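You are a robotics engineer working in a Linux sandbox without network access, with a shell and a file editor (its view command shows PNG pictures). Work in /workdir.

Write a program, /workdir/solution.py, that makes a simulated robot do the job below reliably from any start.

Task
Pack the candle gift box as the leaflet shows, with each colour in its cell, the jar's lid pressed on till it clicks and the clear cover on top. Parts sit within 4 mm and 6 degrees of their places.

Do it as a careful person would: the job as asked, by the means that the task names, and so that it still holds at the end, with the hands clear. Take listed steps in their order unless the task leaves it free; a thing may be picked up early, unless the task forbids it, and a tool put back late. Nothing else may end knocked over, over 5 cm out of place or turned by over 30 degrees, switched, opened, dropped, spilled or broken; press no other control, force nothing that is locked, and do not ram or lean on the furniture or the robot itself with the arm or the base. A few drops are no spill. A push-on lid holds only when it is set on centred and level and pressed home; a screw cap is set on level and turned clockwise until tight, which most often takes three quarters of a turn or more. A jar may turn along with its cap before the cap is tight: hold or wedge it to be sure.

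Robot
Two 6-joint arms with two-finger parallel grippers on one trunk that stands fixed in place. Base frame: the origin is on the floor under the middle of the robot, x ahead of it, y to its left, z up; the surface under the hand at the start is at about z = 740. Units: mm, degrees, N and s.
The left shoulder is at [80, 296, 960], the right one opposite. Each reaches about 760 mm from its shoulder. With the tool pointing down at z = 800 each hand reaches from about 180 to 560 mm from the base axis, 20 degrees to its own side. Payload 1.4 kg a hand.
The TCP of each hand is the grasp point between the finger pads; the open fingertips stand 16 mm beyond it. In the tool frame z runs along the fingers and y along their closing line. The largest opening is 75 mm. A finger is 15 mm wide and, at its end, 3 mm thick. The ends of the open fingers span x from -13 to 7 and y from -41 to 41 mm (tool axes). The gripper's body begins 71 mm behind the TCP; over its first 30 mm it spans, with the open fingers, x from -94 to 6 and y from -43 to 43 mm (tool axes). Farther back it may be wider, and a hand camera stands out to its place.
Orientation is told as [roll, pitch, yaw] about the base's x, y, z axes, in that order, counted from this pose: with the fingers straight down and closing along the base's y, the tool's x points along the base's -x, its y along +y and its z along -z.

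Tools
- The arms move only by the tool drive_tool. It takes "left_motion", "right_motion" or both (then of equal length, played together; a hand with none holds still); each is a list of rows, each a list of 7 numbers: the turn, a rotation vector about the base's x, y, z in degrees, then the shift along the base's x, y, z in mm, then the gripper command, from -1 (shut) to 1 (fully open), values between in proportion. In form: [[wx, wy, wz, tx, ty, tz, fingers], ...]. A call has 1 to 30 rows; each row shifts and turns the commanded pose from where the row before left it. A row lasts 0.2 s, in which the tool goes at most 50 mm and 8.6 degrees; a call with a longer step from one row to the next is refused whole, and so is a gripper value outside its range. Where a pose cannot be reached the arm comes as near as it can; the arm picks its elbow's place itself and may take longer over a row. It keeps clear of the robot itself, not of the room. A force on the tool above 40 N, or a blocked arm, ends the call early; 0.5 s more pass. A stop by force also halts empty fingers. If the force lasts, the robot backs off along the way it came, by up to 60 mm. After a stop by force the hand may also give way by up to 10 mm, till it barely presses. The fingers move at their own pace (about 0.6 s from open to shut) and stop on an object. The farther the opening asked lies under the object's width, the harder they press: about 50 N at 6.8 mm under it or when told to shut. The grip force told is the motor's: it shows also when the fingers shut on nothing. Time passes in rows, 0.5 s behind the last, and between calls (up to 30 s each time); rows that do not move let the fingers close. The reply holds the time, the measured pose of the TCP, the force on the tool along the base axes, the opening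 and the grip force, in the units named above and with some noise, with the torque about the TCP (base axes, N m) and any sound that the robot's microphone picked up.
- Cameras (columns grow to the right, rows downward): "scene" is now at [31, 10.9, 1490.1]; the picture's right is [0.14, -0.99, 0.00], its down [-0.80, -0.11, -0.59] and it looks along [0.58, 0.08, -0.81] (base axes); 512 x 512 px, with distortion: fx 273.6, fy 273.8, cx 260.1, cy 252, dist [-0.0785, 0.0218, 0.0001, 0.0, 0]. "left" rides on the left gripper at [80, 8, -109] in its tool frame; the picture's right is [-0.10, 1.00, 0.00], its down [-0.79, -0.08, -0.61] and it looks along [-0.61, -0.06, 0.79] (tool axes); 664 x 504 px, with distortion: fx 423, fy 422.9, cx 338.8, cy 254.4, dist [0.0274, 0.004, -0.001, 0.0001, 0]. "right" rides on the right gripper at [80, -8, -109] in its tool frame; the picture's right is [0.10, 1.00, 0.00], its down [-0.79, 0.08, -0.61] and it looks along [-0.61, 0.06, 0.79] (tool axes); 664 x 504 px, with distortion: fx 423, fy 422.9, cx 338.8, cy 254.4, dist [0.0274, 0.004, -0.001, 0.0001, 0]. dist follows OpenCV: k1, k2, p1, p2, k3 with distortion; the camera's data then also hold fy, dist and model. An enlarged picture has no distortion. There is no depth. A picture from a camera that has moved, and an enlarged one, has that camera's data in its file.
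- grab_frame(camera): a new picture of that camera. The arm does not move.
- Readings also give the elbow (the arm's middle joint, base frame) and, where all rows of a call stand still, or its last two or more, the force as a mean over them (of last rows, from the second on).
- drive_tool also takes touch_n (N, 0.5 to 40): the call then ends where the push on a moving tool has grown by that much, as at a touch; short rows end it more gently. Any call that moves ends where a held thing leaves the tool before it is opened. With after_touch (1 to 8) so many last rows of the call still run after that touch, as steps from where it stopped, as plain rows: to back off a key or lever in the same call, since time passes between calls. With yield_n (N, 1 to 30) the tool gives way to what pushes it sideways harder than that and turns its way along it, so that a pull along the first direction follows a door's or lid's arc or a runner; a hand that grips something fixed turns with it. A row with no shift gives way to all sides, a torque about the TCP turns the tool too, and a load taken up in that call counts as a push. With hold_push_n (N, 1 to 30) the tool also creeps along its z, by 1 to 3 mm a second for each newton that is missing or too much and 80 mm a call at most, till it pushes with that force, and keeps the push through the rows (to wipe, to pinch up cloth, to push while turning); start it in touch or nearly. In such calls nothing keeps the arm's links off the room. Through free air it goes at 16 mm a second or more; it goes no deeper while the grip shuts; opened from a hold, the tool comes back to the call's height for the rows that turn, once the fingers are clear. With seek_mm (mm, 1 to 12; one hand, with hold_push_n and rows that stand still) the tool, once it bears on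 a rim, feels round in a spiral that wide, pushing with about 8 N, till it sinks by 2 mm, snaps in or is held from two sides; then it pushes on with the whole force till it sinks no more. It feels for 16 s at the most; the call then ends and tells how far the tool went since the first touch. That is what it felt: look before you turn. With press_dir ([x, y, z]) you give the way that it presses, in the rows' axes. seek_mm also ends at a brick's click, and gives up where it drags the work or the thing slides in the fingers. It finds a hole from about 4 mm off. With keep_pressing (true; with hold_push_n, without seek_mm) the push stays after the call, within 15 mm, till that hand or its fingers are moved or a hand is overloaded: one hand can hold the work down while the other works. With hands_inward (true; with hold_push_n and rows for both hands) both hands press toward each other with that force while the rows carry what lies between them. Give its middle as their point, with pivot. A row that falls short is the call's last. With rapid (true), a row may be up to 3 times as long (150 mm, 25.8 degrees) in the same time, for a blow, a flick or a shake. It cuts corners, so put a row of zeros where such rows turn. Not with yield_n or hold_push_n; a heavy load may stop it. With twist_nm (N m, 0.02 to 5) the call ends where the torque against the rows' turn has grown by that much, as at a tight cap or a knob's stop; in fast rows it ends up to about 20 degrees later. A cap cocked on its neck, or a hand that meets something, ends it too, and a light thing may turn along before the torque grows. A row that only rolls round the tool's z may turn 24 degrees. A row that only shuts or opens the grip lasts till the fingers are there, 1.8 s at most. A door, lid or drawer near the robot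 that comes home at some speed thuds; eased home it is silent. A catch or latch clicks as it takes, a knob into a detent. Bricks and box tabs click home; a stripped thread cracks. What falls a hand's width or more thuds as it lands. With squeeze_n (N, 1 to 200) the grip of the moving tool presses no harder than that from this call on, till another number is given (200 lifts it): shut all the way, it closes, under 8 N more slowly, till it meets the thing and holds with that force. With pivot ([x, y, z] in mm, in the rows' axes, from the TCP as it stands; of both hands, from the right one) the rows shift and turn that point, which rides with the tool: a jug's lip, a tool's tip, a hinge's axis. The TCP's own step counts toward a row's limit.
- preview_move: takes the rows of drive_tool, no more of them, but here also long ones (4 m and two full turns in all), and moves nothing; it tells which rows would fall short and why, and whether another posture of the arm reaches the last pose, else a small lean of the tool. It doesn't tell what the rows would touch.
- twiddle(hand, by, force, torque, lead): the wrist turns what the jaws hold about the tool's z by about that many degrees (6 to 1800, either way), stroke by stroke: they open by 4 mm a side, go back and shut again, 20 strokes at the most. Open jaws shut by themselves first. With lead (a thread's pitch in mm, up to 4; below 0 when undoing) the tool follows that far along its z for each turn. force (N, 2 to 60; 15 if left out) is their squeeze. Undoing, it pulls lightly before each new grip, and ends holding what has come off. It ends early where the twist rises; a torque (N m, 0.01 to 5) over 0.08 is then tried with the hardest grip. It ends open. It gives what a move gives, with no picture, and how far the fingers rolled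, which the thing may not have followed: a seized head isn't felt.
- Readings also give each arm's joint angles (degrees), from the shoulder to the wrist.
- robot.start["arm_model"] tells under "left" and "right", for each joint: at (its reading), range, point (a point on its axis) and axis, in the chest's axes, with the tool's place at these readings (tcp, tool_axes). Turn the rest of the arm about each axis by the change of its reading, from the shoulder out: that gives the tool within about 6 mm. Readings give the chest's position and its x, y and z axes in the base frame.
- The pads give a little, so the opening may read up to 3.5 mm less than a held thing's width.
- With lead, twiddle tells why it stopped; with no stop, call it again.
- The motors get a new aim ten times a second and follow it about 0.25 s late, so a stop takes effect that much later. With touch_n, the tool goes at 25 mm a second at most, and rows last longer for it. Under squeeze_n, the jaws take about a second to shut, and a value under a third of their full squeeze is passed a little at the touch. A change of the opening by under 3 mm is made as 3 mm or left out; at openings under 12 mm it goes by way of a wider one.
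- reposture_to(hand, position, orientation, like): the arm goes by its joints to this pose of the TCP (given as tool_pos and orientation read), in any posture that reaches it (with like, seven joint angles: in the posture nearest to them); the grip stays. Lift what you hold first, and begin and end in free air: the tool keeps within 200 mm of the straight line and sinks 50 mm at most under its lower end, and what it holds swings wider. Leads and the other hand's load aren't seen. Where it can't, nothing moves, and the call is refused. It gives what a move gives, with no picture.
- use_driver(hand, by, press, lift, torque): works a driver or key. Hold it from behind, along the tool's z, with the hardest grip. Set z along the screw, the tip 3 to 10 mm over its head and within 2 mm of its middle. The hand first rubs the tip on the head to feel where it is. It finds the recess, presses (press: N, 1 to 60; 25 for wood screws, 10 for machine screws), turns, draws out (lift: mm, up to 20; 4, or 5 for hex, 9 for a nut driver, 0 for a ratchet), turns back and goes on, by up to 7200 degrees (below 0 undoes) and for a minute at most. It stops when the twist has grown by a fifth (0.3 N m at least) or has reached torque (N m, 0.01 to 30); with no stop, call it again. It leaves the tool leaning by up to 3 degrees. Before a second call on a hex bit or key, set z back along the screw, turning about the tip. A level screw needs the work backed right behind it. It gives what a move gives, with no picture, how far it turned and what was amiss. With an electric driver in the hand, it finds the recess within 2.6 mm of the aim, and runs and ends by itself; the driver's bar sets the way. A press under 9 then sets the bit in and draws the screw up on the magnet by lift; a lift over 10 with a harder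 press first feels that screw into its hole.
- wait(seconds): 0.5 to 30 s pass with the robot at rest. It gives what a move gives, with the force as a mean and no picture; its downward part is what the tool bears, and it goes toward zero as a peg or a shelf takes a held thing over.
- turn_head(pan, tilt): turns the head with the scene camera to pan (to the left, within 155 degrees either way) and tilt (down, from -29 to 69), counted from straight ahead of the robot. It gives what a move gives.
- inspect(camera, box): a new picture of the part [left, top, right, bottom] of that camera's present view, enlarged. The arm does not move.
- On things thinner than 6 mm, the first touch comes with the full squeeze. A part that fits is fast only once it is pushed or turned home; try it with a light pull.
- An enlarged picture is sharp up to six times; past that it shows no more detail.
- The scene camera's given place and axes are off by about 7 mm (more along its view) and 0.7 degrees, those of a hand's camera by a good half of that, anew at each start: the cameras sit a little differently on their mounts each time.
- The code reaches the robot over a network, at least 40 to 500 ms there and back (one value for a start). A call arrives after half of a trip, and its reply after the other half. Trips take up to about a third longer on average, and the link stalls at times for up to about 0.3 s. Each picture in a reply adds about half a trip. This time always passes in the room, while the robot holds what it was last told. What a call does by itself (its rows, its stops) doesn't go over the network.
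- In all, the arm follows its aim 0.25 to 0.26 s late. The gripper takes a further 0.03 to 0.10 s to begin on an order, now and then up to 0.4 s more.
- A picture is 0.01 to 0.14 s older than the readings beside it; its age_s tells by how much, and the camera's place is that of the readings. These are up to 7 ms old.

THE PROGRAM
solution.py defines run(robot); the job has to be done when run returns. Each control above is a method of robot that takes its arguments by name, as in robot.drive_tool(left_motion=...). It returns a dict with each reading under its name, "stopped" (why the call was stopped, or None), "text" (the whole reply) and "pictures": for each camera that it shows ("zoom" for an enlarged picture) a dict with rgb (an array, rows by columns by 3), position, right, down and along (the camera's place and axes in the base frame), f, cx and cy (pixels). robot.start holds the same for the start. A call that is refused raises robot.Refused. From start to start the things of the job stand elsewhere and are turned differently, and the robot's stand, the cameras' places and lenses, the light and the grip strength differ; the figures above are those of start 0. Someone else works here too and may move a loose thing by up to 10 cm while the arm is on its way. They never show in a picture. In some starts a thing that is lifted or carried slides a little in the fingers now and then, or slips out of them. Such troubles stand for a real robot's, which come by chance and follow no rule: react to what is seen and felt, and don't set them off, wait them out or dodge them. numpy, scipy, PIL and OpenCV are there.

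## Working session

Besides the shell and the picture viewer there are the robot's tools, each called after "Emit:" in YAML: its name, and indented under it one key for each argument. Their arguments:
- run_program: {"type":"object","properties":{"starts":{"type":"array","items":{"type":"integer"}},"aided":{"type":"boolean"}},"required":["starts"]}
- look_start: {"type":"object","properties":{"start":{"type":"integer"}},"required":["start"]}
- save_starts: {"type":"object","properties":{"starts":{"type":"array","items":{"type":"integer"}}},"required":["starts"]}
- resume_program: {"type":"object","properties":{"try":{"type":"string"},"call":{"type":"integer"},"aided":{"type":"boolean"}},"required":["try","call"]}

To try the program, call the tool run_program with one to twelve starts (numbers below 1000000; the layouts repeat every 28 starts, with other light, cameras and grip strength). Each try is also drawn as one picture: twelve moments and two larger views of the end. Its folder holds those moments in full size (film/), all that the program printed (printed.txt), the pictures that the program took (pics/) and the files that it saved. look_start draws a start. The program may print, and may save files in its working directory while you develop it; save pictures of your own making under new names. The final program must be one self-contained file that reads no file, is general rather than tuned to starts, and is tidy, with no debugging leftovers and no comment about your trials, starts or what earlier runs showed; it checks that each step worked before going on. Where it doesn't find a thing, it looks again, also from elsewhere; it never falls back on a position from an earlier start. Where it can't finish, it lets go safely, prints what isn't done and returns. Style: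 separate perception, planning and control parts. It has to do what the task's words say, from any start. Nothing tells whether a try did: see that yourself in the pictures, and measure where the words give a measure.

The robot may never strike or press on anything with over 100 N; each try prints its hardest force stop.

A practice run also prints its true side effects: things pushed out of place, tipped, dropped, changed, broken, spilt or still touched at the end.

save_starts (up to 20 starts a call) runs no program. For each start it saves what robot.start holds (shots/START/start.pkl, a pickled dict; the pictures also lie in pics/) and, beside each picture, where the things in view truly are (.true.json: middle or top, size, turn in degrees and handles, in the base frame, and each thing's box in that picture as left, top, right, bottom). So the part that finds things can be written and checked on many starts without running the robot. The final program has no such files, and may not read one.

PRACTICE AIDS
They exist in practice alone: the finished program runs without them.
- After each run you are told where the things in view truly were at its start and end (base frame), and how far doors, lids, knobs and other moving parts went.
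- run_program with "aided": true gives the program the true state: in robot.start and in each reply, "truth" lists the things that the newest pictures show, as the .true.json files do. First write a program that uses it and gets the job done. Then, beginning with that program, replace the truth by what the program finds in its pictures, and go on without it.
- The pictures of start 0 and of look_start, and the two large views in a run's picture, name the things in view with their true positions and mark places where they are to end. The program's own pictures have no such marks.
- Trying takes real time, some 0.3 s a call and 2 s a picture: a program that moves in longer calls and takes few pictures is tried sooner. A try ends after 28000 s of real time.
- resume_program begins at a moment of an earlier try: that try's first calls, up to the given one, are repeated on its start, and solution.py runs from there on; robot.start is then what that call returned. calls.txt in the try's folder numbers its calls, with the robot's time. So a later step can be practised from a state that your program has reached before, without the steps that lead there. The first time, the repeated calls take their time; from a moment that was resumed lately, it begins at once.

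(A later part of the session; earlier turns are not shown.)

View /workdir/runs/039_start119/film.png

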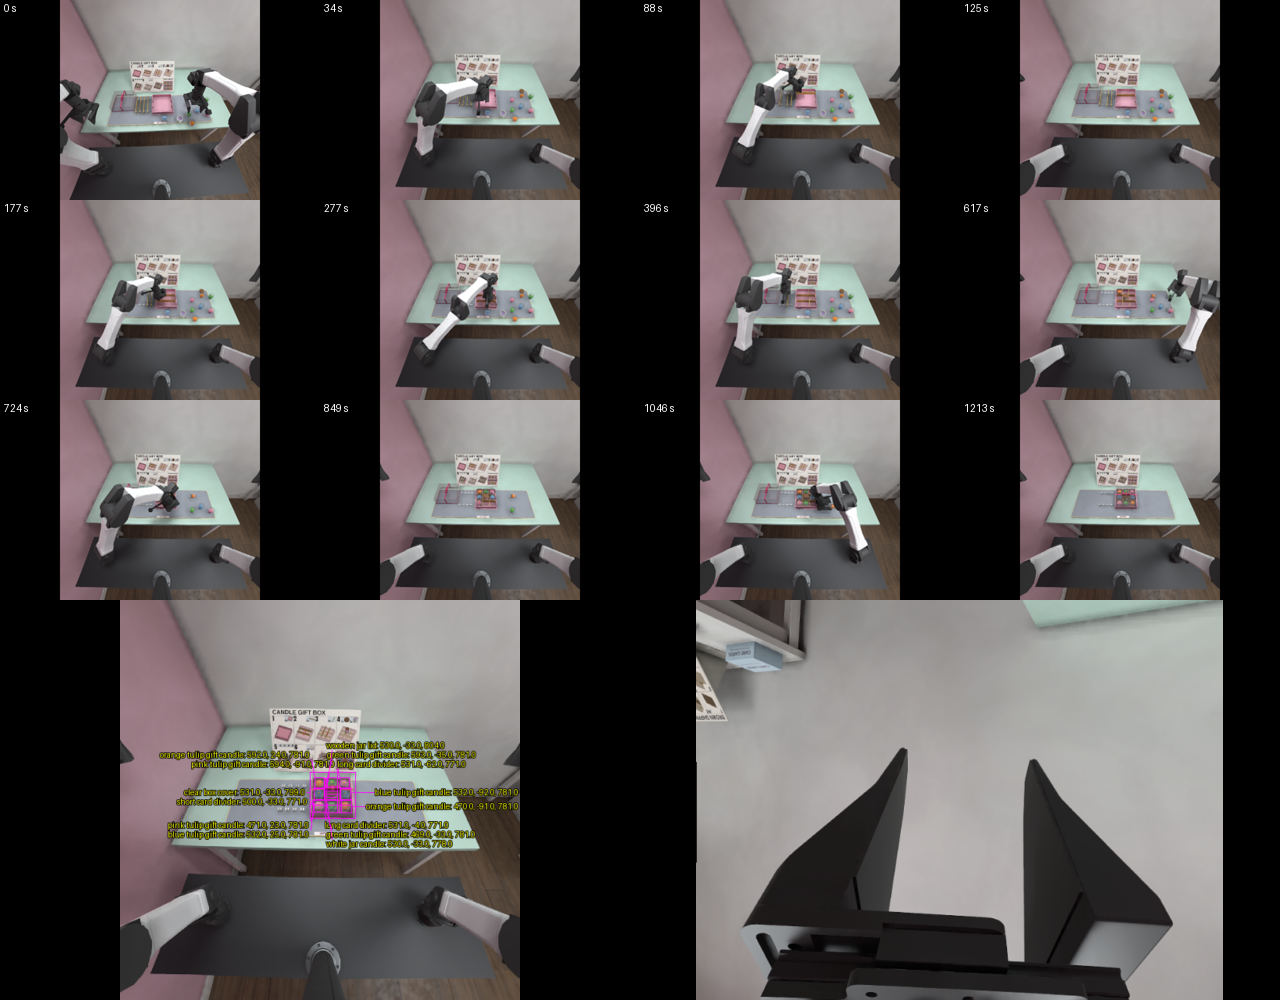

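View /workdir/runs/039_start116/film.png

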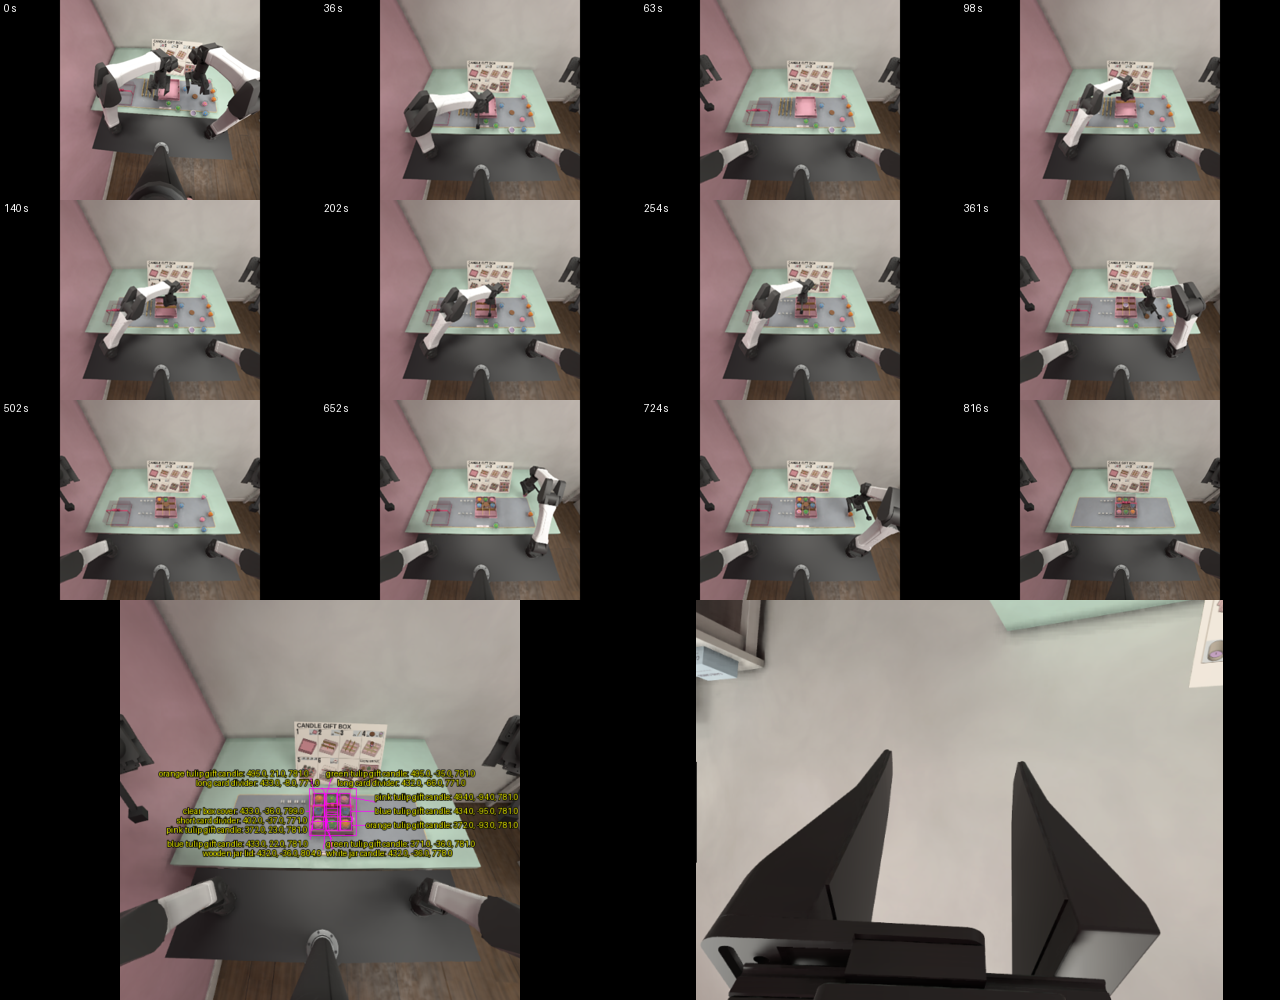

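```bash
cd /workdir; sed -n 1975,2130p solution.py
```

```text
    def take_on(self, mass):
        self.x[0] += mass
        self.cov[0, 0] += (0.3 * mass) ** 2


class Arm:
    """Drives one arm along paths of joint readings, making up for its joints' lag."""

    FINE = [0, 3, 4, 5]

    def __init__(self, robot, hand):
        self.robot, self.hand = robot, hand
        self.tracker, self.lag = HandTracker(hand), Lag(hand)
        self.q = None
        self.fingers = 1.0
        self.load = None
        self.sounds = ""
        self.read(robot.start)
        self.aim, self.command = self.q.copy(), forward(hand, self.q)

    def read(self, reply):
        h = self.hand
        told = told_pose(reply[h + "_tool_pos"], reply[h + "_orientation"])
        q = np.delete(np.array(reply[h + "_joint angles"], float), 2)
        weight = np.array([20.0] * 3 + [10.0] * 3)
        slopes = pose_slopes(lambda at: forward(h, at), q) * weight[:, None]
        q += np.linalg.solve(slopes.T @ slopes + 100 * np.eye(6), slopes.T @ (gap(told, forward(h, q)) * weight))
        if self.q is not None:
            self.tracker.moved(np.abs(q - self.q).sum())
        self.q, self.reply = q, reply
        self.opening = float(reply[h + "_grip_width"])
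        self.sounds += "".join(line for line in reply["text"].lower().splitlines() if line.startswith("heard"))

    @property
    def tool(self):
        return self.tracker.tool(self.q)

    def play(self, aims, **options):
        """Sends joint aims as rows of the tool's motion."""
        aims = np.clip(np.atleast_2d(aims), JOINT_LOW + 0.3, JOINT_HIGH - 0.3)
        rows = []
        for target in forward(self.hand, aims):
            step = gap(target, self.command)
            for left in range(max(1, math.ceil(max(norm(step[:3]) / 8.4, norm(step[3:]) / 49))), 0, -1):
                row = np.round(gap(target, self.command) / left / ROW_GRAIN) * ROW_GRAIN
                self.command = nudged(self.command, row)
                rows.append(row.tolist() + [self.fingers])
        for first in range(0, len(rows), 30):
            self.read(self.robot.drive_tool(**{self.hand + "_motion": rows[first:first + 30]}, **options))
            stopped = self.reply["stopped"]
            if stopped or "out of reach" in self.reply["text"]:
                self.reset_aim()
                if stopped or first + 30 < len(rows):
                    raise Trouble("the %s hand was stopped: %s" % (self.hand, stopped or "out of reach"))
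                return
        self.aim = aims[-1]

    def reset_aim(self):
        """Sets the robot's aim to where the arm is, so that it is known again."""
        self.aim = np.clip(self.lag.aims(self.q), JOINT_LOW + 1, JOINT_HIGH - 1)
        tool = forward(self.hand, self.aim)
        angles = Rotation.from_matrix(tool[:3, :3] @ TOOL_DOWN).as_euler("xyz", degrees=True).round(1)
        self.command = told_pose(tool[:3, 3].round(1), angles)
        try:
            self.read(self.robot.reposture_to(hand=self.hand, position=self.command[:3, 3].tolist(),
                                              orientation=angles.tolist(), like=np.insert(self.aim, 2, 0).tolist()))
        except self.robot.Refused:
            self.lag.cov[1:7, 1:7] += np.diag(Lag.BAND ** 2)

    def follow(self, path, pace=30.0, free=True):
        """Goes through the path at pace mm a row and leaves the joints at rest; free: nothing is touched."""
        path = np.vstack([self.q, path])
        poses = forward(self.hand, path)
        steps = np.array([gap(b, a) for a, b in zip(poses, poses[1:])])
        sizes = [np.linalg.norm(steps[:, 3:], axis=1), 4.5 * np.linalg.norm(steps[:, :3], axis=1),
                 3.5 * np.abs(np.diff(path, axis=0)).max(1)]
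        length = np.r_[0, np.cumsum(np.max(sizes, 0))]
        count = math.ceil(length[-1] / pace + 1e-6)
        speeds = np.r_[0.4, 0.8, np.ones(count - 2), 0.6, 0.25] if count > 2 else np.ones(count)
        marks = np.cumsum(speeds) / speeds.sum() * length[-1]
        points = np.stack([np.interp(marks, length, path[:, j]) for j in range(6)], 1)
        change = np.diff(np.vstack([self.q, points]), axis=0)
        sense = np.sign(change) * (np.abs(change) > 0.01) * (np.abs(change).sum(0) > 0.08)
        aims = self.lag.aims(points, sense)
        self.play(np.vstack([aims, aims[-1], aims[-1], self.lag.aims(points[-1])]))
        if free and norm(self.aim - self.lag.aims(points[-1])) < 1e-6:
            self.lag.learn(self.q, aims[-1], sense[-1] * (change[-4:].sum(0) * sense[-1] > 0.8))

    def line(self, target, spacing=8.0):
        """The readings along a straight way to a true pose."""
        now = self.tool
        step = gap(target, now)
        count = max(1, math.ceil(max(norm(step[3:]), 4 * norm(step[:3])) / spacing))
        path, room = self.tracker.solve([nudged(now, step * (i + 1) / count) for i in range(count)])
        if room[-1] < -4:
            raise Trouble("the %s hand cannot reach its aim" % self.hand)
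        return np.clip(path, JOINT_LOW + 1, JOINT_HIGH - 1)

    def go(self, target, pace=12.0, free=True):
        self.follow(self.line(target), pace, free)

    def miss(self, target, at):
        return gap(target @ pose(None, at), self.tool @ pose(None, at))

    def settle(self, target, tolerance, at=(0.0, 0.0, 0.0), tries=13, free=True):
        """Brings the tool's point `at` within the tolerance (turn, shift; base axes) of its target.

        The shoulder and elbow slip in jumps, so the finer joints do the work wherever they can,
        and the tolerance widens as the tries go on.
        """
        tolerance, boost = np.asarray(tolerance, float), np.zeros(6)
        for tried in range(tries + 1):
            miss = self.miss(target, at) / tolerance
            if np.abs(miss).max() <= 1 + 0.15 * max(0, tried - 4) or tried == tries:
                break
            slopes = pose_slopes(lambda q: self.tracker.tool(q) @ pose(None, at), self.q) / tolerance[:, None]
            for joints in (self.FINE, self.FINE + [1], list(range(6))):
                step = np.zeros(6)
                part = slopes[:, joints]
                step[joints] = np.linalg.solve(part.T @ part + 0.02 * np.eye(len(joints)), part.T @ miss)
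                if np.abs(miss - slopes @ step).max() < 0.7:
                    break
            step[np.abs(slopes * step).max(0) < 0.3] = 0
            before = self.q
            if np.abs(step).max() > 0.9:
                self.follow(before + step / max(1.0, np.abs(step).max() / 6), 8.0, free)
            else:
                self.play([self.lag.kick(before, step, boost), self.lag.aims(before + step)])
                boost += 0.8 * np.clip(np.abs(step) - np.sign(step) * (self.q - before), -0.3, 0.3) / Lag.BAND
            self.lag.slipped((self.q - before) * (free & (step == 0) & (np.abs(self.q - before) > 0.5)))

    def grip(self, opening, squeeze=None, rows=2):
        """Sets the fingers' opening (0 shuts them) with the arm at rest."""
        self.fingers = float(np.clip(2 * opening / FULL_OPENING - 1, -1, 1))
        options = {} if squeeze is None else {"squeeze_n": squeeze}
        self.play([self.aim] * rows, **options)

    @property
    def clicked(self):
        return "snap" in self.sounds or "click" in self.sounds

    def press(self, forces):
        """Pushes straight down with each force in turn, by aiming beyond the soft joints; ends at a click."""
        rest, per_newton = self.lag.aims(self.q), self.lag.per_newton(self.q)
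        with contextlib.suppress(Trouble):
            for force in itertools.takewhile(lambda _: not self.clicked, forces):
                aim = rest - force * per_newton
                self.play([(self.aim + aim) / 2, aim, aim, aim])
            rest = self.lag.aims(self.q)
            self.play([(self.aim + rest) / 2, rest, rest])

    def look(self):
        """A picture of the hand's camera with the fingers blocked out."""
        view = take_picture(self.robot, self.hand)
        view.camera = self.tracker.camera(self.q)
```

```bash
cd /workdir; sed -n 140,205p runs/039_start116/calls.txt | tr '\n' '|'; echo; ls runs/039_start116/pics | grep png | tr '\n' ' ' | cut -c1-1800; echo; echo; sed -n 535,610p runs/039_start119/calls.txt | tr '\n' '|'; echo;  ls runs/039_start119/pics | grep png | tail -90 | tr '\n' ' '
```

```text
140 243.8 s grab_frame|141 244.0 s inspect|142 245.5 s drive_tool|143 246.5 s drive_tool|144 247.6 s drive_tool|145 248.6 s drive_tool|146 249.7 s drive_tool|147 250.7 s drive_tool|148 252.9 s drive_tool|149 254.5 s drive_tool|150 257.7 s drive_tool|151 257.8 s grab_frame|152 257.9 s inspect|153 260.9 s drive_tool|154 263.1 s drive_tool|155 264.5 s drive_tool|156 266.7 s drive_tool|157 272.9 s drive_tool|158 273.0 s inspect|159 273.2 s inspect|160 273.4 s inspect|161 275.2 s drive_tool|162 281.9 s drive_tool|163 284.0 s drive_tool|164 284.1 s grab_frame|165 285.6 s drive_tool|166 287.2 s drive_tool|167 288.1 s reposture_to|168 288.2 s grab_frame|169 289.1 s drive_tool|170 289.9 s reposture_to|171 290.8 s drive_tool|172 291.6 s reposture_to|173 292.4 s drive_tool|174 293.2 s reposture_to|175 294.4 s drive_tool|176 295.3 s reposture_to|177 296.3 s drive_tool|178 297.1 s reposture_to|179 297.9 s drive_tool|180 298.7 s reposture_to|181 299.5 s drive_tool|182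 300.3 s reposture_to|183 301.1 s drive_tool|184 301.9 s reposture_to|185 302.8 s drive_tool|186 303.6 s reposture_to|187 304.4 s drive_tool|188 305.2 s reposture_to|189 306.0 s drive_tool|190 306.8 s reposture_to|191 307.6 s drive_tool|192 308.5 s reposture_to|193 309.3 s drive_tool|194 310.1 s reposture_to|195 312.7 s drive_tool|196 315.1 s drive_tool|197 320.1 s drive_tool|198 320.2 s grab_frame|199 322.9 s drive_tool|200 323.9 s drive_tool|201 326.8 s drive_tool|202 326.9 s grab_frame|203 328.9 s drive_tool|204 330.3 s drive_tool|205 332.5 s drive_tool|
000_left.png 000_right.png 000_scene.png 008_scene.png 009_zoom.png 010_zoom.png 011_zoom.png 012_zoom.png 013_zoom.png 014_zoom.png 015_zoom.png 017_zoom.png 018_zoom.png 019_zoom.png 023_left.png 025_left.png 028_left.png 034_right.png 036_right.png 039_right.png 045_left.png 048_left.png 056_left.png 057_zoom.png 061_left.png 062_zoom.png 071_left.png 072_zoom.png 082_zoom.png 083_zoom.png 084_zoom.png 088_left.png 091_left.png 097_left.png 098_zoom.png 100_left.png 101_zoom.png 110_left.png 111_zoom.png 120_zoom.png 121_zoom.png 122_zoom.png 125_left.png 129_left.png 134_left.png 135_zoom.png 137_left.png 138_zoom.png 145_left.png 146_zoom.png 153_zoom.png 154_zoom.png 155_zoom.png 159_left.png 162_left.png 167_left.png 168_zoom.png 170_left.png 171_zoom.png 182_left.png 183_zoom.png 190_zoom.png 191_zoom.png 192_zoom.png 196_left.png 201_left.png 233_left.png 237_left.png 243_zoom.png 244_zoom.png 245_zoom.png 248_right.png 251_zoom.png 252_zoom.png 253_zoom.png 257_right.png 260_right.png 265_right.png 267_right.png 282_right.png 291_zoom.png 292_zoom.png 293_zoom.png 296_right.png 300_right.png 305_right.png 311_right.png 322_zoom.png 323_zoom.png 324_zoom.png 327_right.png 331_right.png 337_right.png 342_right.png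 353_zoom.png 354_zoom.png 355_zoom.png 358_right.png 361_right.png 366_right.png 371_right.png 378_zoom.png 379_zoom.png 380_zoom.png 383_right.png 388_right.png 392_right.png 397_right.png 405_zoom.png 406_zoom.png 407_zoom.png 410_right.png 413_right.png 417_right.png 422_right.png 424_right.png 435_zoom.png 436_zoom.png 437_zoom.png 440_right.png 443_right.png 449_right.png 453_right.png 461_zoom.png 462_zoom.png 463_zoom.png 466_right.png 470_right.png 474_right.png 476_right.png 484_zoom.png 485_zoom.png 486_zoom.png 490_right.png 494_right.png 50


535 911.2 s drive_tool|536 914.0 s drive_tool|537 914.1 s grab_frame|538 915.7 s drive_tool|539 916.7 s drive_tool|540 917.7 s drive_tool|541 918.8 s drive_tool|542 919.8 s drive_tool|543 921.2 s drive_tool|544 922.2 s drive_tool|545 923.6 s drive_tool|546 925.9 s drive_tool|547 931.9 s drive_tool|548 932.0 s inspect|549 932.2 s inspect|550 932.3 s inspect|551 934.2 s drive_tool|552 940.1 s drive_tool|553 940.2 s grab_frame|554 942.7 s drive_tool|555 943.5 s reposture_to|556 945.4 s drive_tool|557 946.3 s reposture_to|558 949.2 s drive_tool|559 950.0 s reposture_to|560 955.3 s drive_tool|561 955.4 s inspect|562 955.5 s inspect|563 955.7 s inspect|564 959.5 s drive_tool|565 965.0 s drive_tool|566 965.1 s grab_frame|567 967.8 s drive_tool|568 969.5 s drive_tool|569 971.2 s drive_tool|570 972.8 s drive_tool|571 973.8 s drive_tool|572 976.4 s drive_tool|573 976.5 s grab_frame|574 979.7 s drive_tool|575 982.1 s drive_tool|576 984.9 s drive_tool|577 985.0 s grab_frame|578 987.8 s drive_tool|579 990.0 s drive_tool|580 991.6 s drive_tool|581 993.2 s drive_tool|582 994.7 s drive_tool|583 997.1 s drive_tool|584 1002.5 s drive_tool|585 1002.6 s inspect|586 1002.8 s inspect|587 1003.0 s inspect|588 1005.2 s drive_tool|589 1011.0 s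 drive_tool|590 1011.1 s grab_frame|591 1012.7 s drive_tool|592 1015.5 s drive_tool|593 1015.6 s grab_frame|594 1017.1 s drive_tool|595 1018.2 s drive_tool|596 1021.2 s drive_tool|597 1023.7 s drive_tool|598 1024.5 s reposture_to|599 1026.7 s drive_tool|600 1032.5 s drive_tool|601 1032.6 s inspect|602 1032.8 s inspect|603 1033.0 s inspect|604 1035.4 s drive_tool|605 1041.0 s drive_tool|606 1041.1 s grab_frame|607 1042.7 s drive_tool|608 1043.7 s drive_tool|609 1046.5 s drive_tool|610 1046.6 s grab_frame|
417_right.png 427_zoom.png 428_zoom.png 429_zoom.png 432_right.png 435_right.png 440_right.png 447_right.png 456_zoom.png 457_zoom.png 458_zoom.png 461_left.png 464_left.png 471_left.png 475_left.png 490_zoom.png 491_zoom.png 492_zoom.png 495_right.png 499_right.png 506_right.png 511_right.png 522_zoom.png 523_zoom.png 524_zoom.png 528_right.png 531_right.png 535_right.png 537_right.png 551_zoom.png 552_zoom.png 553_zoom.png 556_left.png 560_left.png 565_left.png 567_left.png 573_zoom.png 574_zoom.png 575_zoom.png 578_right.png 582_right.png 586_right.png 591_right.png 602_zoom.png 603_zoom.png 604_zoom.png 607_right.png 616_zoom.png 617_zoom.png 618_zoom.png 621_right.png 628_right.png 632_right.png 641_zoom.png 642_zoom.png 643_zoom.png 646_right.png 649_right.png 657_zoom.png 658_zoom.png 659_zoom.png 662_right.png 667_right.png 672_right.png 678_zoom.png 679_zoom.png 680_zoom.png 683_right.png 686_right.png 691_right.png 696_right.png 708_zoom.png 709_zoom.png 710_zoom.png 713_right.png 717_right.png 721_right.png 726_right.png 731_zoom.png 732_zoom.png 733_zoom.png 737_left.png 742_left.png 747_left.png 748_zoom.png 756_left.png 757_zoom.png 764_zoom.png 765_zoom.png 766_zoom.png 
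```

```bash
cd /workdir; python3 - <<'E'
from PIL import Image, ImageDraw
def sheet(items, out, w=500):
    ims=[]
    for run,n in items:
        im=Image.open(f'runs/{run}/pics/{n}.png').convert('RGB'); im=im.resize((w,int(im.height*w/im.width)))
        ImageDraw.Draw(im).text((4,4),run[4:]+' '+n,fill=(255,255,0)); ims.append(im)
    H=max(i.height for i in ims); cols=3; rows=(len(ims)+2)//3
    S=Image.new('RGB',(cols*w,rows*H))
    for k,i in enumerate(ims): S.paste(i,((k%3)*w,(k//3)*H))
    S.save(out)
sheet([('039_start119',n) for n in ['602_zoom','604_zoom','607_right','616_zoom','618_zoom','621_right']],'/tmp/s119.png')
sheet([('039_start116',n) for n in ['190_zoom','196_left','201_left','233_left','237_left','243_zoom']],'/tmp/s116.png')
E
cat runs/039_start119/pics/607_right.json | head -c 700
```

```text
{"position": [553.1, -275.5, 955.3], "right": [-0.9962, -0.0724, -0.0498], "down": [-0.0802, 0.9805, 0.1789], "along": [0.0359, 0.1823, -0.9826], "f": 423.0, "cx": 338.8, "cy": 254.4, "fy": 422.9, "dist": [0.0274, 0.004, -0.001, 0.0001, 0], "model": "radial", "age_s": 0.039}
```

View /tmp/s119.png

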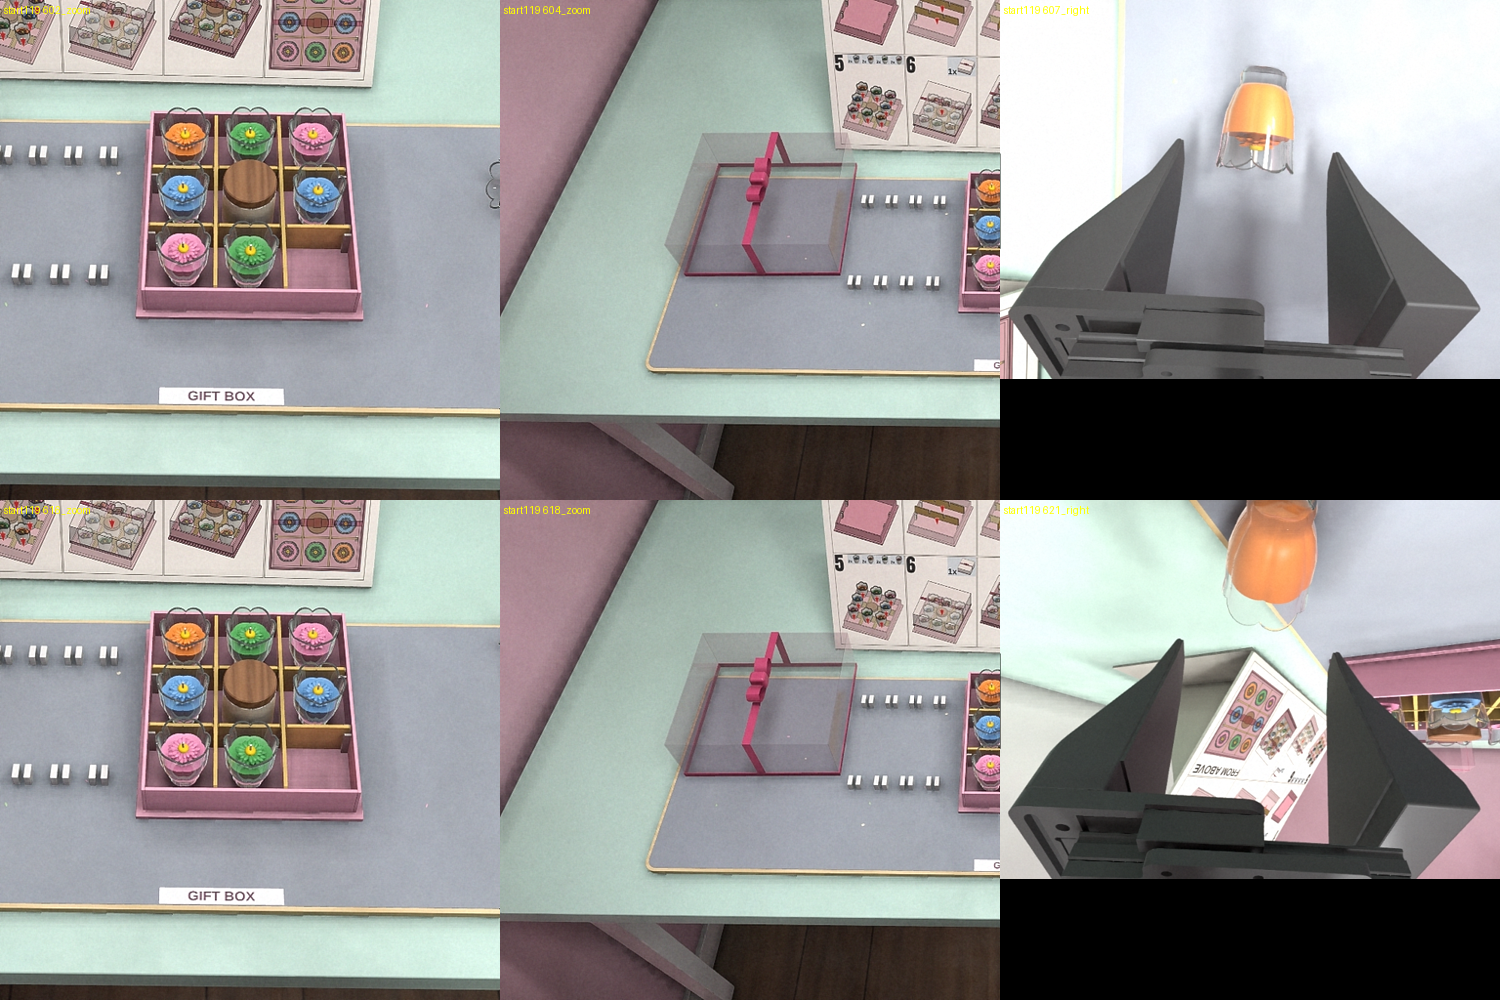

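View /tmp/s116.png

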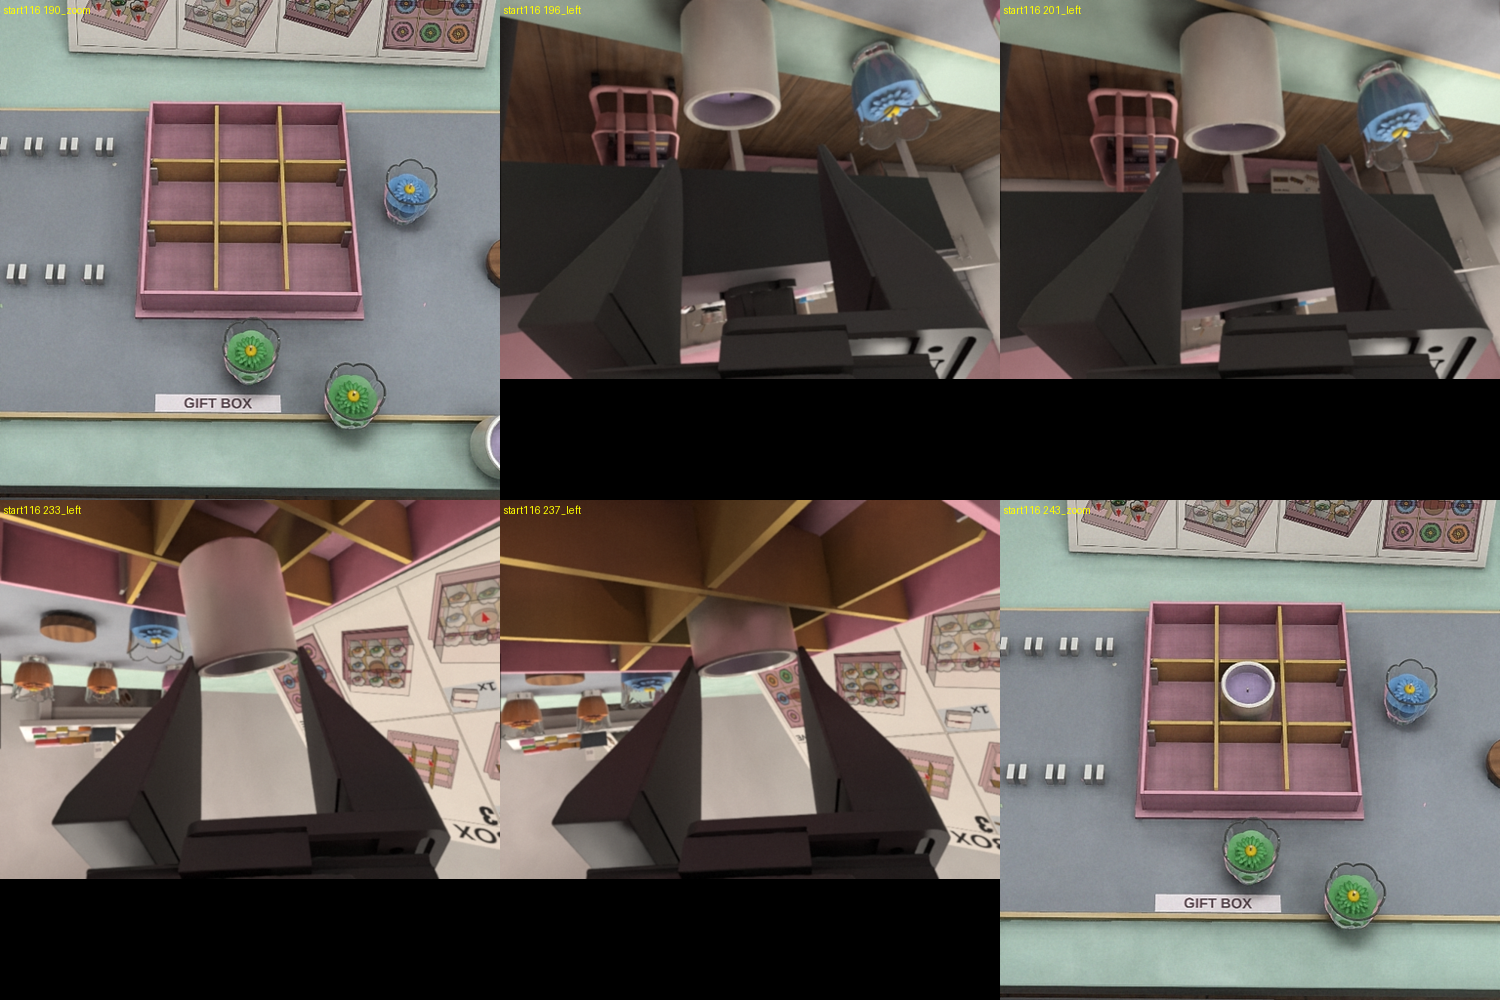

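```bash
cd /workdir; python3 - <<'E'
from PIL import Image, ImageDraw
import glob,os
run='039_start119'
names=sorted(os.path.basename(p)[:-4] for p in glob.glob(f'runs/{run}/pics/*_zoom.png'))
pick=['013_zoom','014_zoom','015_zoom','017_zoom','018_zoom','019_zoom','603_zoom','617_zoom','642_zoom','658_zoom','679_zoom','709_zoom']
pick=[p for p in pick if p in names]
print(names[:14])
w=380
S=Image.new('RGB',(4*w,3*w))
for k,n in enumerate(pick):
    im=Image.open(f'runs/{run}/pics/{n}.png').convert('RGB').resize((w,w)); ImageDraw.Draw(im).text((4,4),n,fill=(255,0,0)); S.paste(im,((k%4)*w,(k//4)*w))
S.save('/tmp/s119b.png')
E
grep -n -E "^def |^class |^    def " solution.py | sed -n '125,260p'
```

```text
['009_zoom', '010_zoom', '011_zoom', '012_zoom', '013_zoom', '014_zoom', '015_zoom', '017_zoom', '018_zoom', '019_zoom', '060_zoom', '064_zoom', '082_zoom', '090_zoom']
1104:    def visible(self, part):
1119:    def best_view(self, point):
1127:    def misfit(self, part, view, place):
1140:    def measure(self, part, trials, margin=0.03):
1160:    def round_trials(self, part, view, pixel):
1183:    def lying_starts(self, part, view, mark):
1193:    def missing(self, kind, colour=None):
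1197:    def lift(self, part):
1201:    def set_down(self, part, place):
1206:    def close_jar(self):
1214:    def first(self, kind):
1218:    def covered(self):
1221:    def hidden(self, part):
1228:    def explained(self, view, pixel):
1234:    def search_round(self):
1254:    def stands_alone(self, part):
1258:    def search_cards(self):
1268:    def search_cover(self):
1292:    def confirm(self, part):
1315:    def survey(self, wider=False):
1332:    def search(self):
1351:def landmarks(scene, skip=None):
1357:def sight_part(scene, part, view, doubt=1.0):
1390:class Load:
1393:    def __init__(self, part, held):
1403:    def blocking(self, view, tool):
1410:    def follow_turn(self, close, to_camera):
1422:    def measure(self, scene, tracker, q, close, far=None):
1470:class Block:
1473:    def __init__(self, frame, low, high):
1479:    def excess(self, local):
1482:    def distance(self, points):
1487:class Drum(Block):
1490:    def __init__(self, frame, foot, top, height):
1494:    def excess(self, local):
1499:def solids_of(part, place=None):
1507:def obstacles_in(scene, skip=None):
1520:def shell_points(low, high, spacing):
1527:def skin_of(part):
1534:def finger_hull(opening):
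1544:def body_hull():
1552:def hand_hull(opening, load=()):
1556:def clearance(tools, hull, obstacles):
1571:def raised(tracker, q, height, inward=0.0):
1579:def within_reach(tracker, tool):
1587:def vantage(tracker, part, hover):
1595:def route(tracker, start, goal, hull, obstacles):
1639:def top_grasp(lean, top, depth):
1647:def turns_of(part):
1652:def grasps_of(part, lying=False):
1668:def alike(tools, other):
1674:def phase_of(part, place):
1679:class Planner:
1682:    def __init__(self, scene, trackers, part):
1689:    def costs(self, hand, place, rough=False):
1715:    def leg(self, start, end, rough=False, lobes=False, turn=True):
1733:    def holding(self, held):
1738:    def allows(self, held, place):
1742:    def put_down(self, hand, held, places):
1750:    def spots(self):
1766:    def lying_spots(self, lying):
1772:    def by_way_of(self, spots, cost_on, turn=True, count=10):
1789:    def towards(self, goal):
1807:    def askew(self):
1814:    def turn_lying(self):
1833:def leaflet_steps(scene):
1848:def distance_to(part, place):
1854:def seated(part, place):
1865:def unfinished_steps(scene):
1867:    def unfilled_in(step):
1874:def next_leg(scene, trackers):
1894:def box_pull(scene, trackers):
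1919:class Trouble(Exception):
1923:class Lag:
1935:    def __init__(self, hand):
1940:    def per_newton(self, q):
1946:    def give(self, q):
1950:    def terms(self, q, sense):
1956:    def aims(self, q, sense=0.0):
1960:    def kick(self, q, step, boost):
1963:    def learn(self, q, aim, sense):
1971:    def slipped(self, by):
1976:    def take_on(self, mass):
1981:class Arm:
1986:    def __init__(self, robot, hand):
1996:    def read(self, reply):
2010:    def tool(self):
2013:    def play(self, aims, **options):
2033:    def reset_aim(self):
2045:    def follow(self, path, pace=30.0, free=True):
2064:    def line(self, target, spacing=8.0):
2074:    def go(self, target, pace=12.0, free=True):
2077:    def miss(self, target, at):
2080:    def settle(self, target, tolerance, at=(0.0, 0.0, 0.0), tries=13, free=True):
2107:    def grip(self, opening, squeeze=None, rows=2):
2114:    def clicked(self):
2117:    def press(self, forces):
2127:    def look(self):
2151:class Worker(Arm):
2154:    def __init__(self, robot, hand, scene):
2158:    def planner(self, part):
2161:    def travel(self, q, obstacles=None):
2169:    def travel_to(self, tool):
2175:    def park(self):
2180:    def rise(self, height):
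2184:    def calibrate(self):
2201:    def overlook(self):
2211:    def sight(self, part, doubt=1.0):
2217:    def approach(self, leg):
2236:    def pick(self, part, grasp, goal):
2258:    def holds(self):
2264:    def check_hold(self):
2268:    def unload(self):
2273:    def let_go(self, place):
2280:    def look_from_head(self):
2288:    def measure_load(self, in_box):
2306:    def aim_at(self, place):
2312:    def goal(self):
2316:    def tool_for(self, height, offset=np.eye(4)):
2319:    def arrival_height(self):
2325:    def line_up(self, height, tolerance, offset=np.eye(4), free=True):
2332:    def push(self, target, way, enough, most):
2344:    def lower(self, height, offset=np.eye(4)):
2348:    def height(self):
2351:    def bring_over(self, offset=np.eye(4)):
2366:    def place(self):
2382:    def show_broadside(self):
2390:    def level_card(self):
2405:    def stand_on_board(self):
2419:    def set_in(self):
2428:    def touch_down(self):
2435:    def press_on(self):
2453:    def slot_in(self):
2480:    def drag_box(self, leg):
2496:    def back_off(self):
2504:    def give_up_load(self):
```

View /tmp/s119b.png

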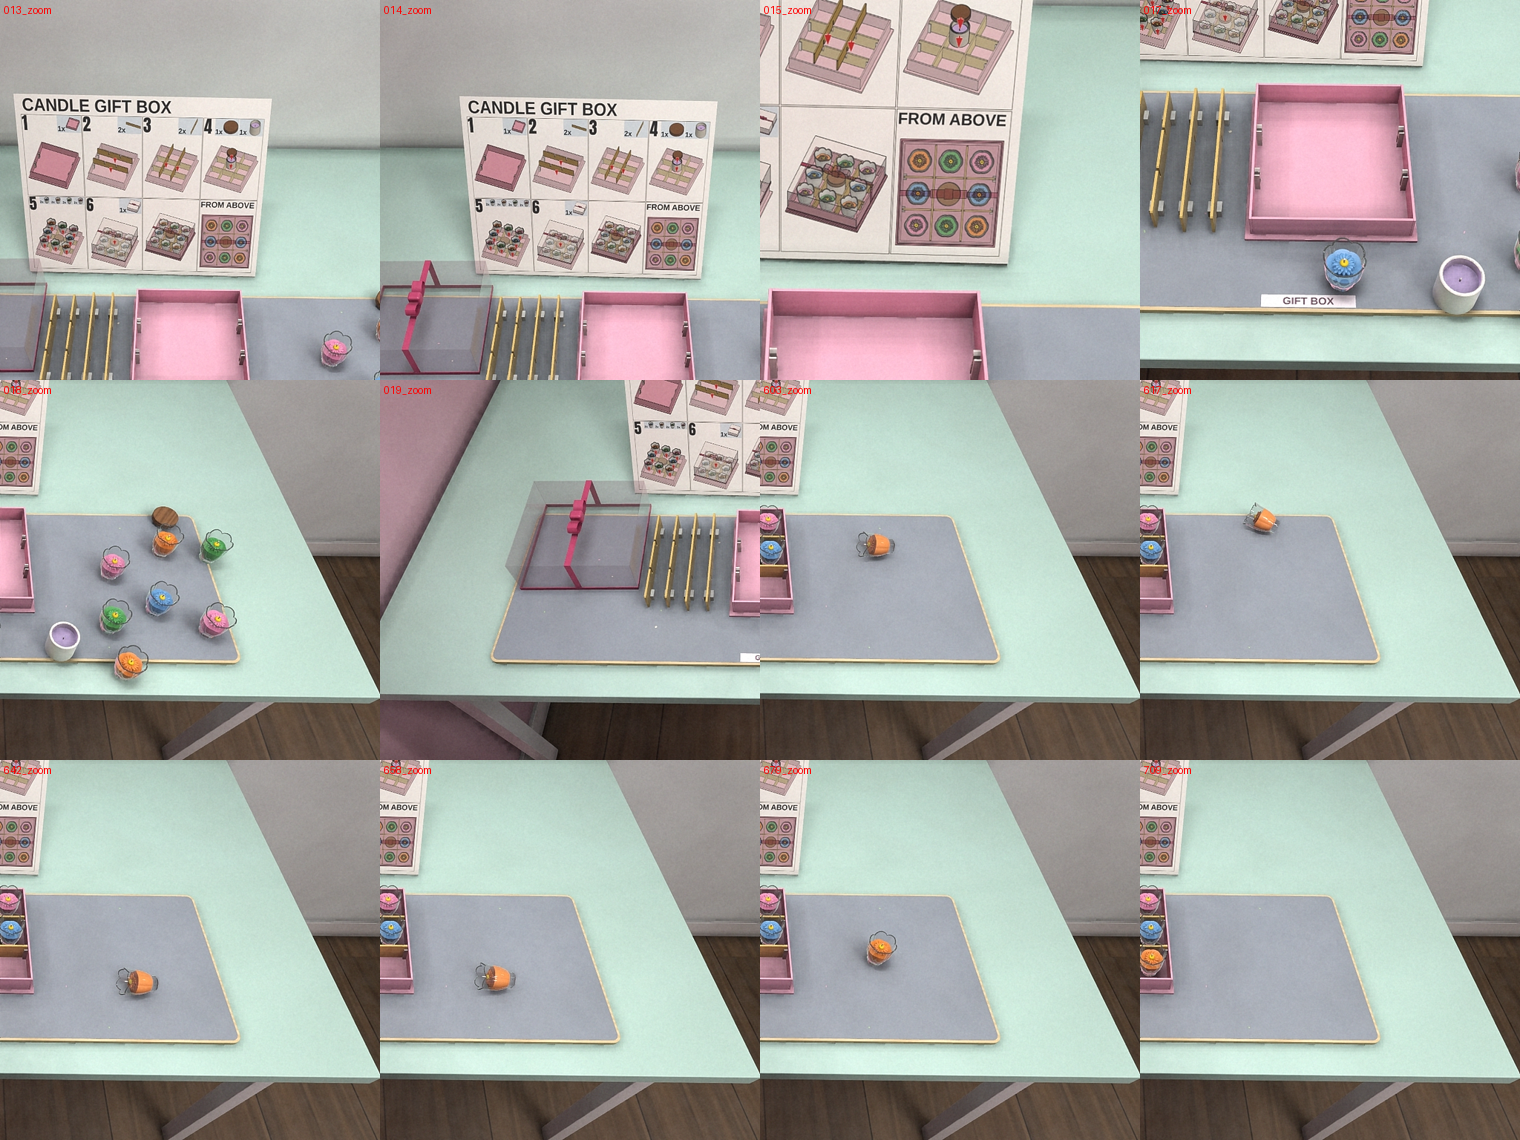

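```bash
cd /workdir; python3 - <<'E'
from PIL import Image, ImageDraw
run='039_start119'
pick=['491_zoom','523_zoom','528_right','531_right','535_right','537_right','552_zoom','574_zoom','578_right','582_right','586_right','591_right']
w=380
S=Image.new('RGB',(4*w,3*w))
for k,n in enumerate(pick):
    im=Image.open(f'runs/{run}/pics/{n}.png').convert('RGB'); im=im.resize((w,int(w*im.height/im.width))); ImageDraw.Draw(im).text((4,4),n,fill=(255,0,0)); S.paste(im,((k%4)*w,(k//4)*w))
S.save('/tmp/s119c.png')
E
sed -n 2151,2290p solution.py; cat build.py | head -40
```

```text
class Worker(Arm):
    """An arm that fetches parts and sets them down, checking each stage."""

    def __init__(self, robot, hand, scene):
        super().__init__(robot, hand)
        self.scene, self.calibrated = scene, False

    def planner(self, part):
        return Planner(self.scene, {self.hand: self.tracker}, part)

    def travel(self, q, obstacles=None):
        skin = apply(self.load.held, skin_of(self.load.part)) if self.load else ()
        hull = hand_hull(self.opening, skin)
        path, lack = route(self.tracker, self.q, q, hull, obstacles or obstacles_in(self.scene))
        if lack > 24 and obstacles is None:
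            raise Trouble("the %s hand has no free way" % self.hand)
        self.follow(path)

    def travel_to(self, tool):
        q, room = self.tracker.solve(tool)
        if room < -6:
            raise Trouble("the %s hand cannot reach its aim" % self.hand)
        self.travel(np.clip(q, JOINT_LOW + 1, JOINT_HIGH - 1))

    def park(self):
        if np.abs(self.q - PARK).max() > 6:
            unknown = [Block(np.eye(4), (0, -900, 700), (1200, 900, 850))]
            self.travel(PARK, obstacles_in(self.scene) if self.scene.leaflet is not None else unknown)

    def rise(self, height):
        """Straight up, as far as the arm reaches."""
        self.follow([raised(self.tracker, self.q, z) for z in np.linspace(0, height, 7)[1:]], 14.0, False)

    def calibrate(self):
        """Learns where the hand and its camera truly are, from several looks at the box."""
        side, mounted, learnt = SIDE[self.hand], False, 0
        self.grip(FULL_OPENING, 200)
        for yaw, lean, offset in ((-40, 20, (-110, 80, 150)), (-75, 30, (-60, 110, 130)), (0, 25, (-110, 50, 130)),
                                  (-30, 30, (-140, 110, 160)), (-50, 10, (-80, 80, 170)), (-15, 15, (-120, 30, 160))):
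            tool = pose(tool_rot(yaw * side, lean), self.scene.box[:3, 3] + np.multiply(offset, (1, side, 1)))
            self.travel_to(within_reach(self.tracker, tool))
            view = take_picture(self.robot, self.hand)
            mounted = mounted or self.tracker.learn_mount(view, self.opening)
            self.tracker.block_hand(view, self.opening)
            learnt += self.tracker.learn_pose(view, self.q, landmarks(self.scene))
            if mounted and learnt >= 3:
                self.calibrated = True
                return self.park()
        raise Trouble("the %s hand cannot make out where it is" % self.hand)

    def overlook(self):
        """Pictures of this hand's side of the table from above."""
        views = []
        self.grip(FULL_OPENING, 200)
        for x, y, yaw in ((310, 110, -25), (340, 290, 0), (310, 440, 25)):
            self.travel_to(pose(tool_rot(yaw * SIDE[self.hand], 2), (x, y * SIDE[self.hand], BOARD_Z + 195)))
            views.append(self.look())
        self.park()
        return views

    def sight(self, part, doubt=1.0):
        view = self.look()
        if self.scene.in_box(part.middle, 170 if part.kind in CARDS else 10):
            self.tracker.learn_pose(view, self.q, landmarks(self.scene))
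        return sight_part(self.scene, part, view, doubt)

    def approach(self, leg):
        """Hovers over the part and measures it; tells whether it lies much as the plan took it."""
        part, grip = leg.part, GRIPS[leg.part.kind]
        others = obstacles_in(self.scene, part)

        def room_at(opening):
            return min(clearance(leg.pick, finger_hull(opening), others)[0], (opening - grip.width) / 2)

        self.grip(max(np.linspace(grip.approach, grip.release, 5), key=room_at), 200)
        before, hover = part.pose, shifted(leg.pick, UP * grip.hover)
        lookout = vantage(self.tracker, part, hover)
        self.travel_to(lookout)
        if self.sight(part) < SEEN:
            raise Trouble("the hand does not see the %s where it was" % part.name)
        if lookout is not hover:
            self.travel_to(hover)
        change, tipped = gap(part.pose, before), norm((part.pose - before)[:3, 2])
        return norm(change[3:]) < 9 and abs(change[2]) < 10 and tipped < (0.15 if tilt_of(before) > 4 else 0.06)

    def pick(self, part, grasp, goal):
        """Goes down round the part, looks again, grips and lifts it; checks that it is held."""
        grip = GRIPS[part.kind]
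        closely = (0.8, 0.8, 0.6, 1, 0.8, 1.5) if part.kind in CARDS else (2, 2, 2.5, 1.2, 1.2, 1.3)
        above = shifted(part.pose @ grasp, UP * (grip.depth + 8 if tilt_of(part.pose) < 10 else grip.hover - 6))
        self.go(above)
        self.settle(above, ROUGHLY)
        self.go(part.pose @ grasp, 8.0)
        if self.sight(part, 0.5) < SEEN / 2:
            raise Trouble("the %s is not between the fingers" % part.name)
        self.settle(part.pose @ grasp, closely)
        self.grip(0, grip.squeeze, 7)
        self.load = Load(part, inv(self.tool) @ part.pose)
        self.aim_at(goal)
        self.lag.take_on(grip.mass)
        self.scene.lift(part)
        if not self.holds():
            self.let_go(part.pose)
            raise Trouble("the %s was not caught" % part.name)
        self.rise(grip.hover + 4)
        self.check_hold()

    def holds(self):
        """Whether the fingers' opening fits the load; a bow that is taken askew is wider."""
        kind = self.load.part.kind
        play = min(7.0, 0.6 * GRIPS[kind].width)
        return -play < self.opening - GRIPS[kind].width < (45 if kind == "cover" else play)

    def check_hold(self):
        if self.load and not self.holds():
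            raise Trouble("the %s slipped out" % self.unload().name)

    def unload(self):
        part, self.load, self.scene.lifted = self.load.part, None, None
        self.lag.take_on(-GRIPS[part.kind].mass)
        return part

    def let_go(self, place):
        """Opens the fingers no wider than needed and lifts them clear of the part."""
        grip = GRIPS[self.load.part.kind]
        self.grip(grip.release + 2 * max(0.0, self.opening - grip.width - 1), 200, 3)
        self.scene.set_down(self.unload(), place)
        self.rise(grip.depth + (22 if tilt_of(place) < 10 else 36))

    def look_from_head(self):
        """A picture of the box past the arm and its load, in which the box is measured again."""
        view = self.scene.look(apply(self.scene.box, UP * 30), 56 if self.load.part.kind == "cover" else 48)
        self.tracker.block_arm(view, self.q, self.opening)
        if not self.scene.follow_box(self.load.blocking(view, self.tool), False):
            raise Trouble("the box is not where it was")
        return view

    def measure_load(self, in_box):
        """Measures how the part sits in the fingers and, over the box, where the box and the hand are."""
        self.check_hold()
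"""python3 build.py [final] -> solution.py"""
import sys,re
final='final' in sys.argv
mods='kin vis models track scene close plan steps ctl work'.split()+([] if final else ['devlog'])+['job']
mods+=[a for a in sys.argv[1:] if a!='final']
out=[]
for m in mods:
    t=open(f'src/{m}.py').read()
    t=re.sub(r'^from \w+ import \*\n','',t,flags=re.M)
    if final: t=re.sub(r'^(\s*?log\(.*|.*# DEV)\n','',t,flags=re.M)
    out.append(t.strip('\n')+'\n')
src='\n\n'.join(out); compile(src,'solution.py','exec')
open('solution.py','w').write(src)
```

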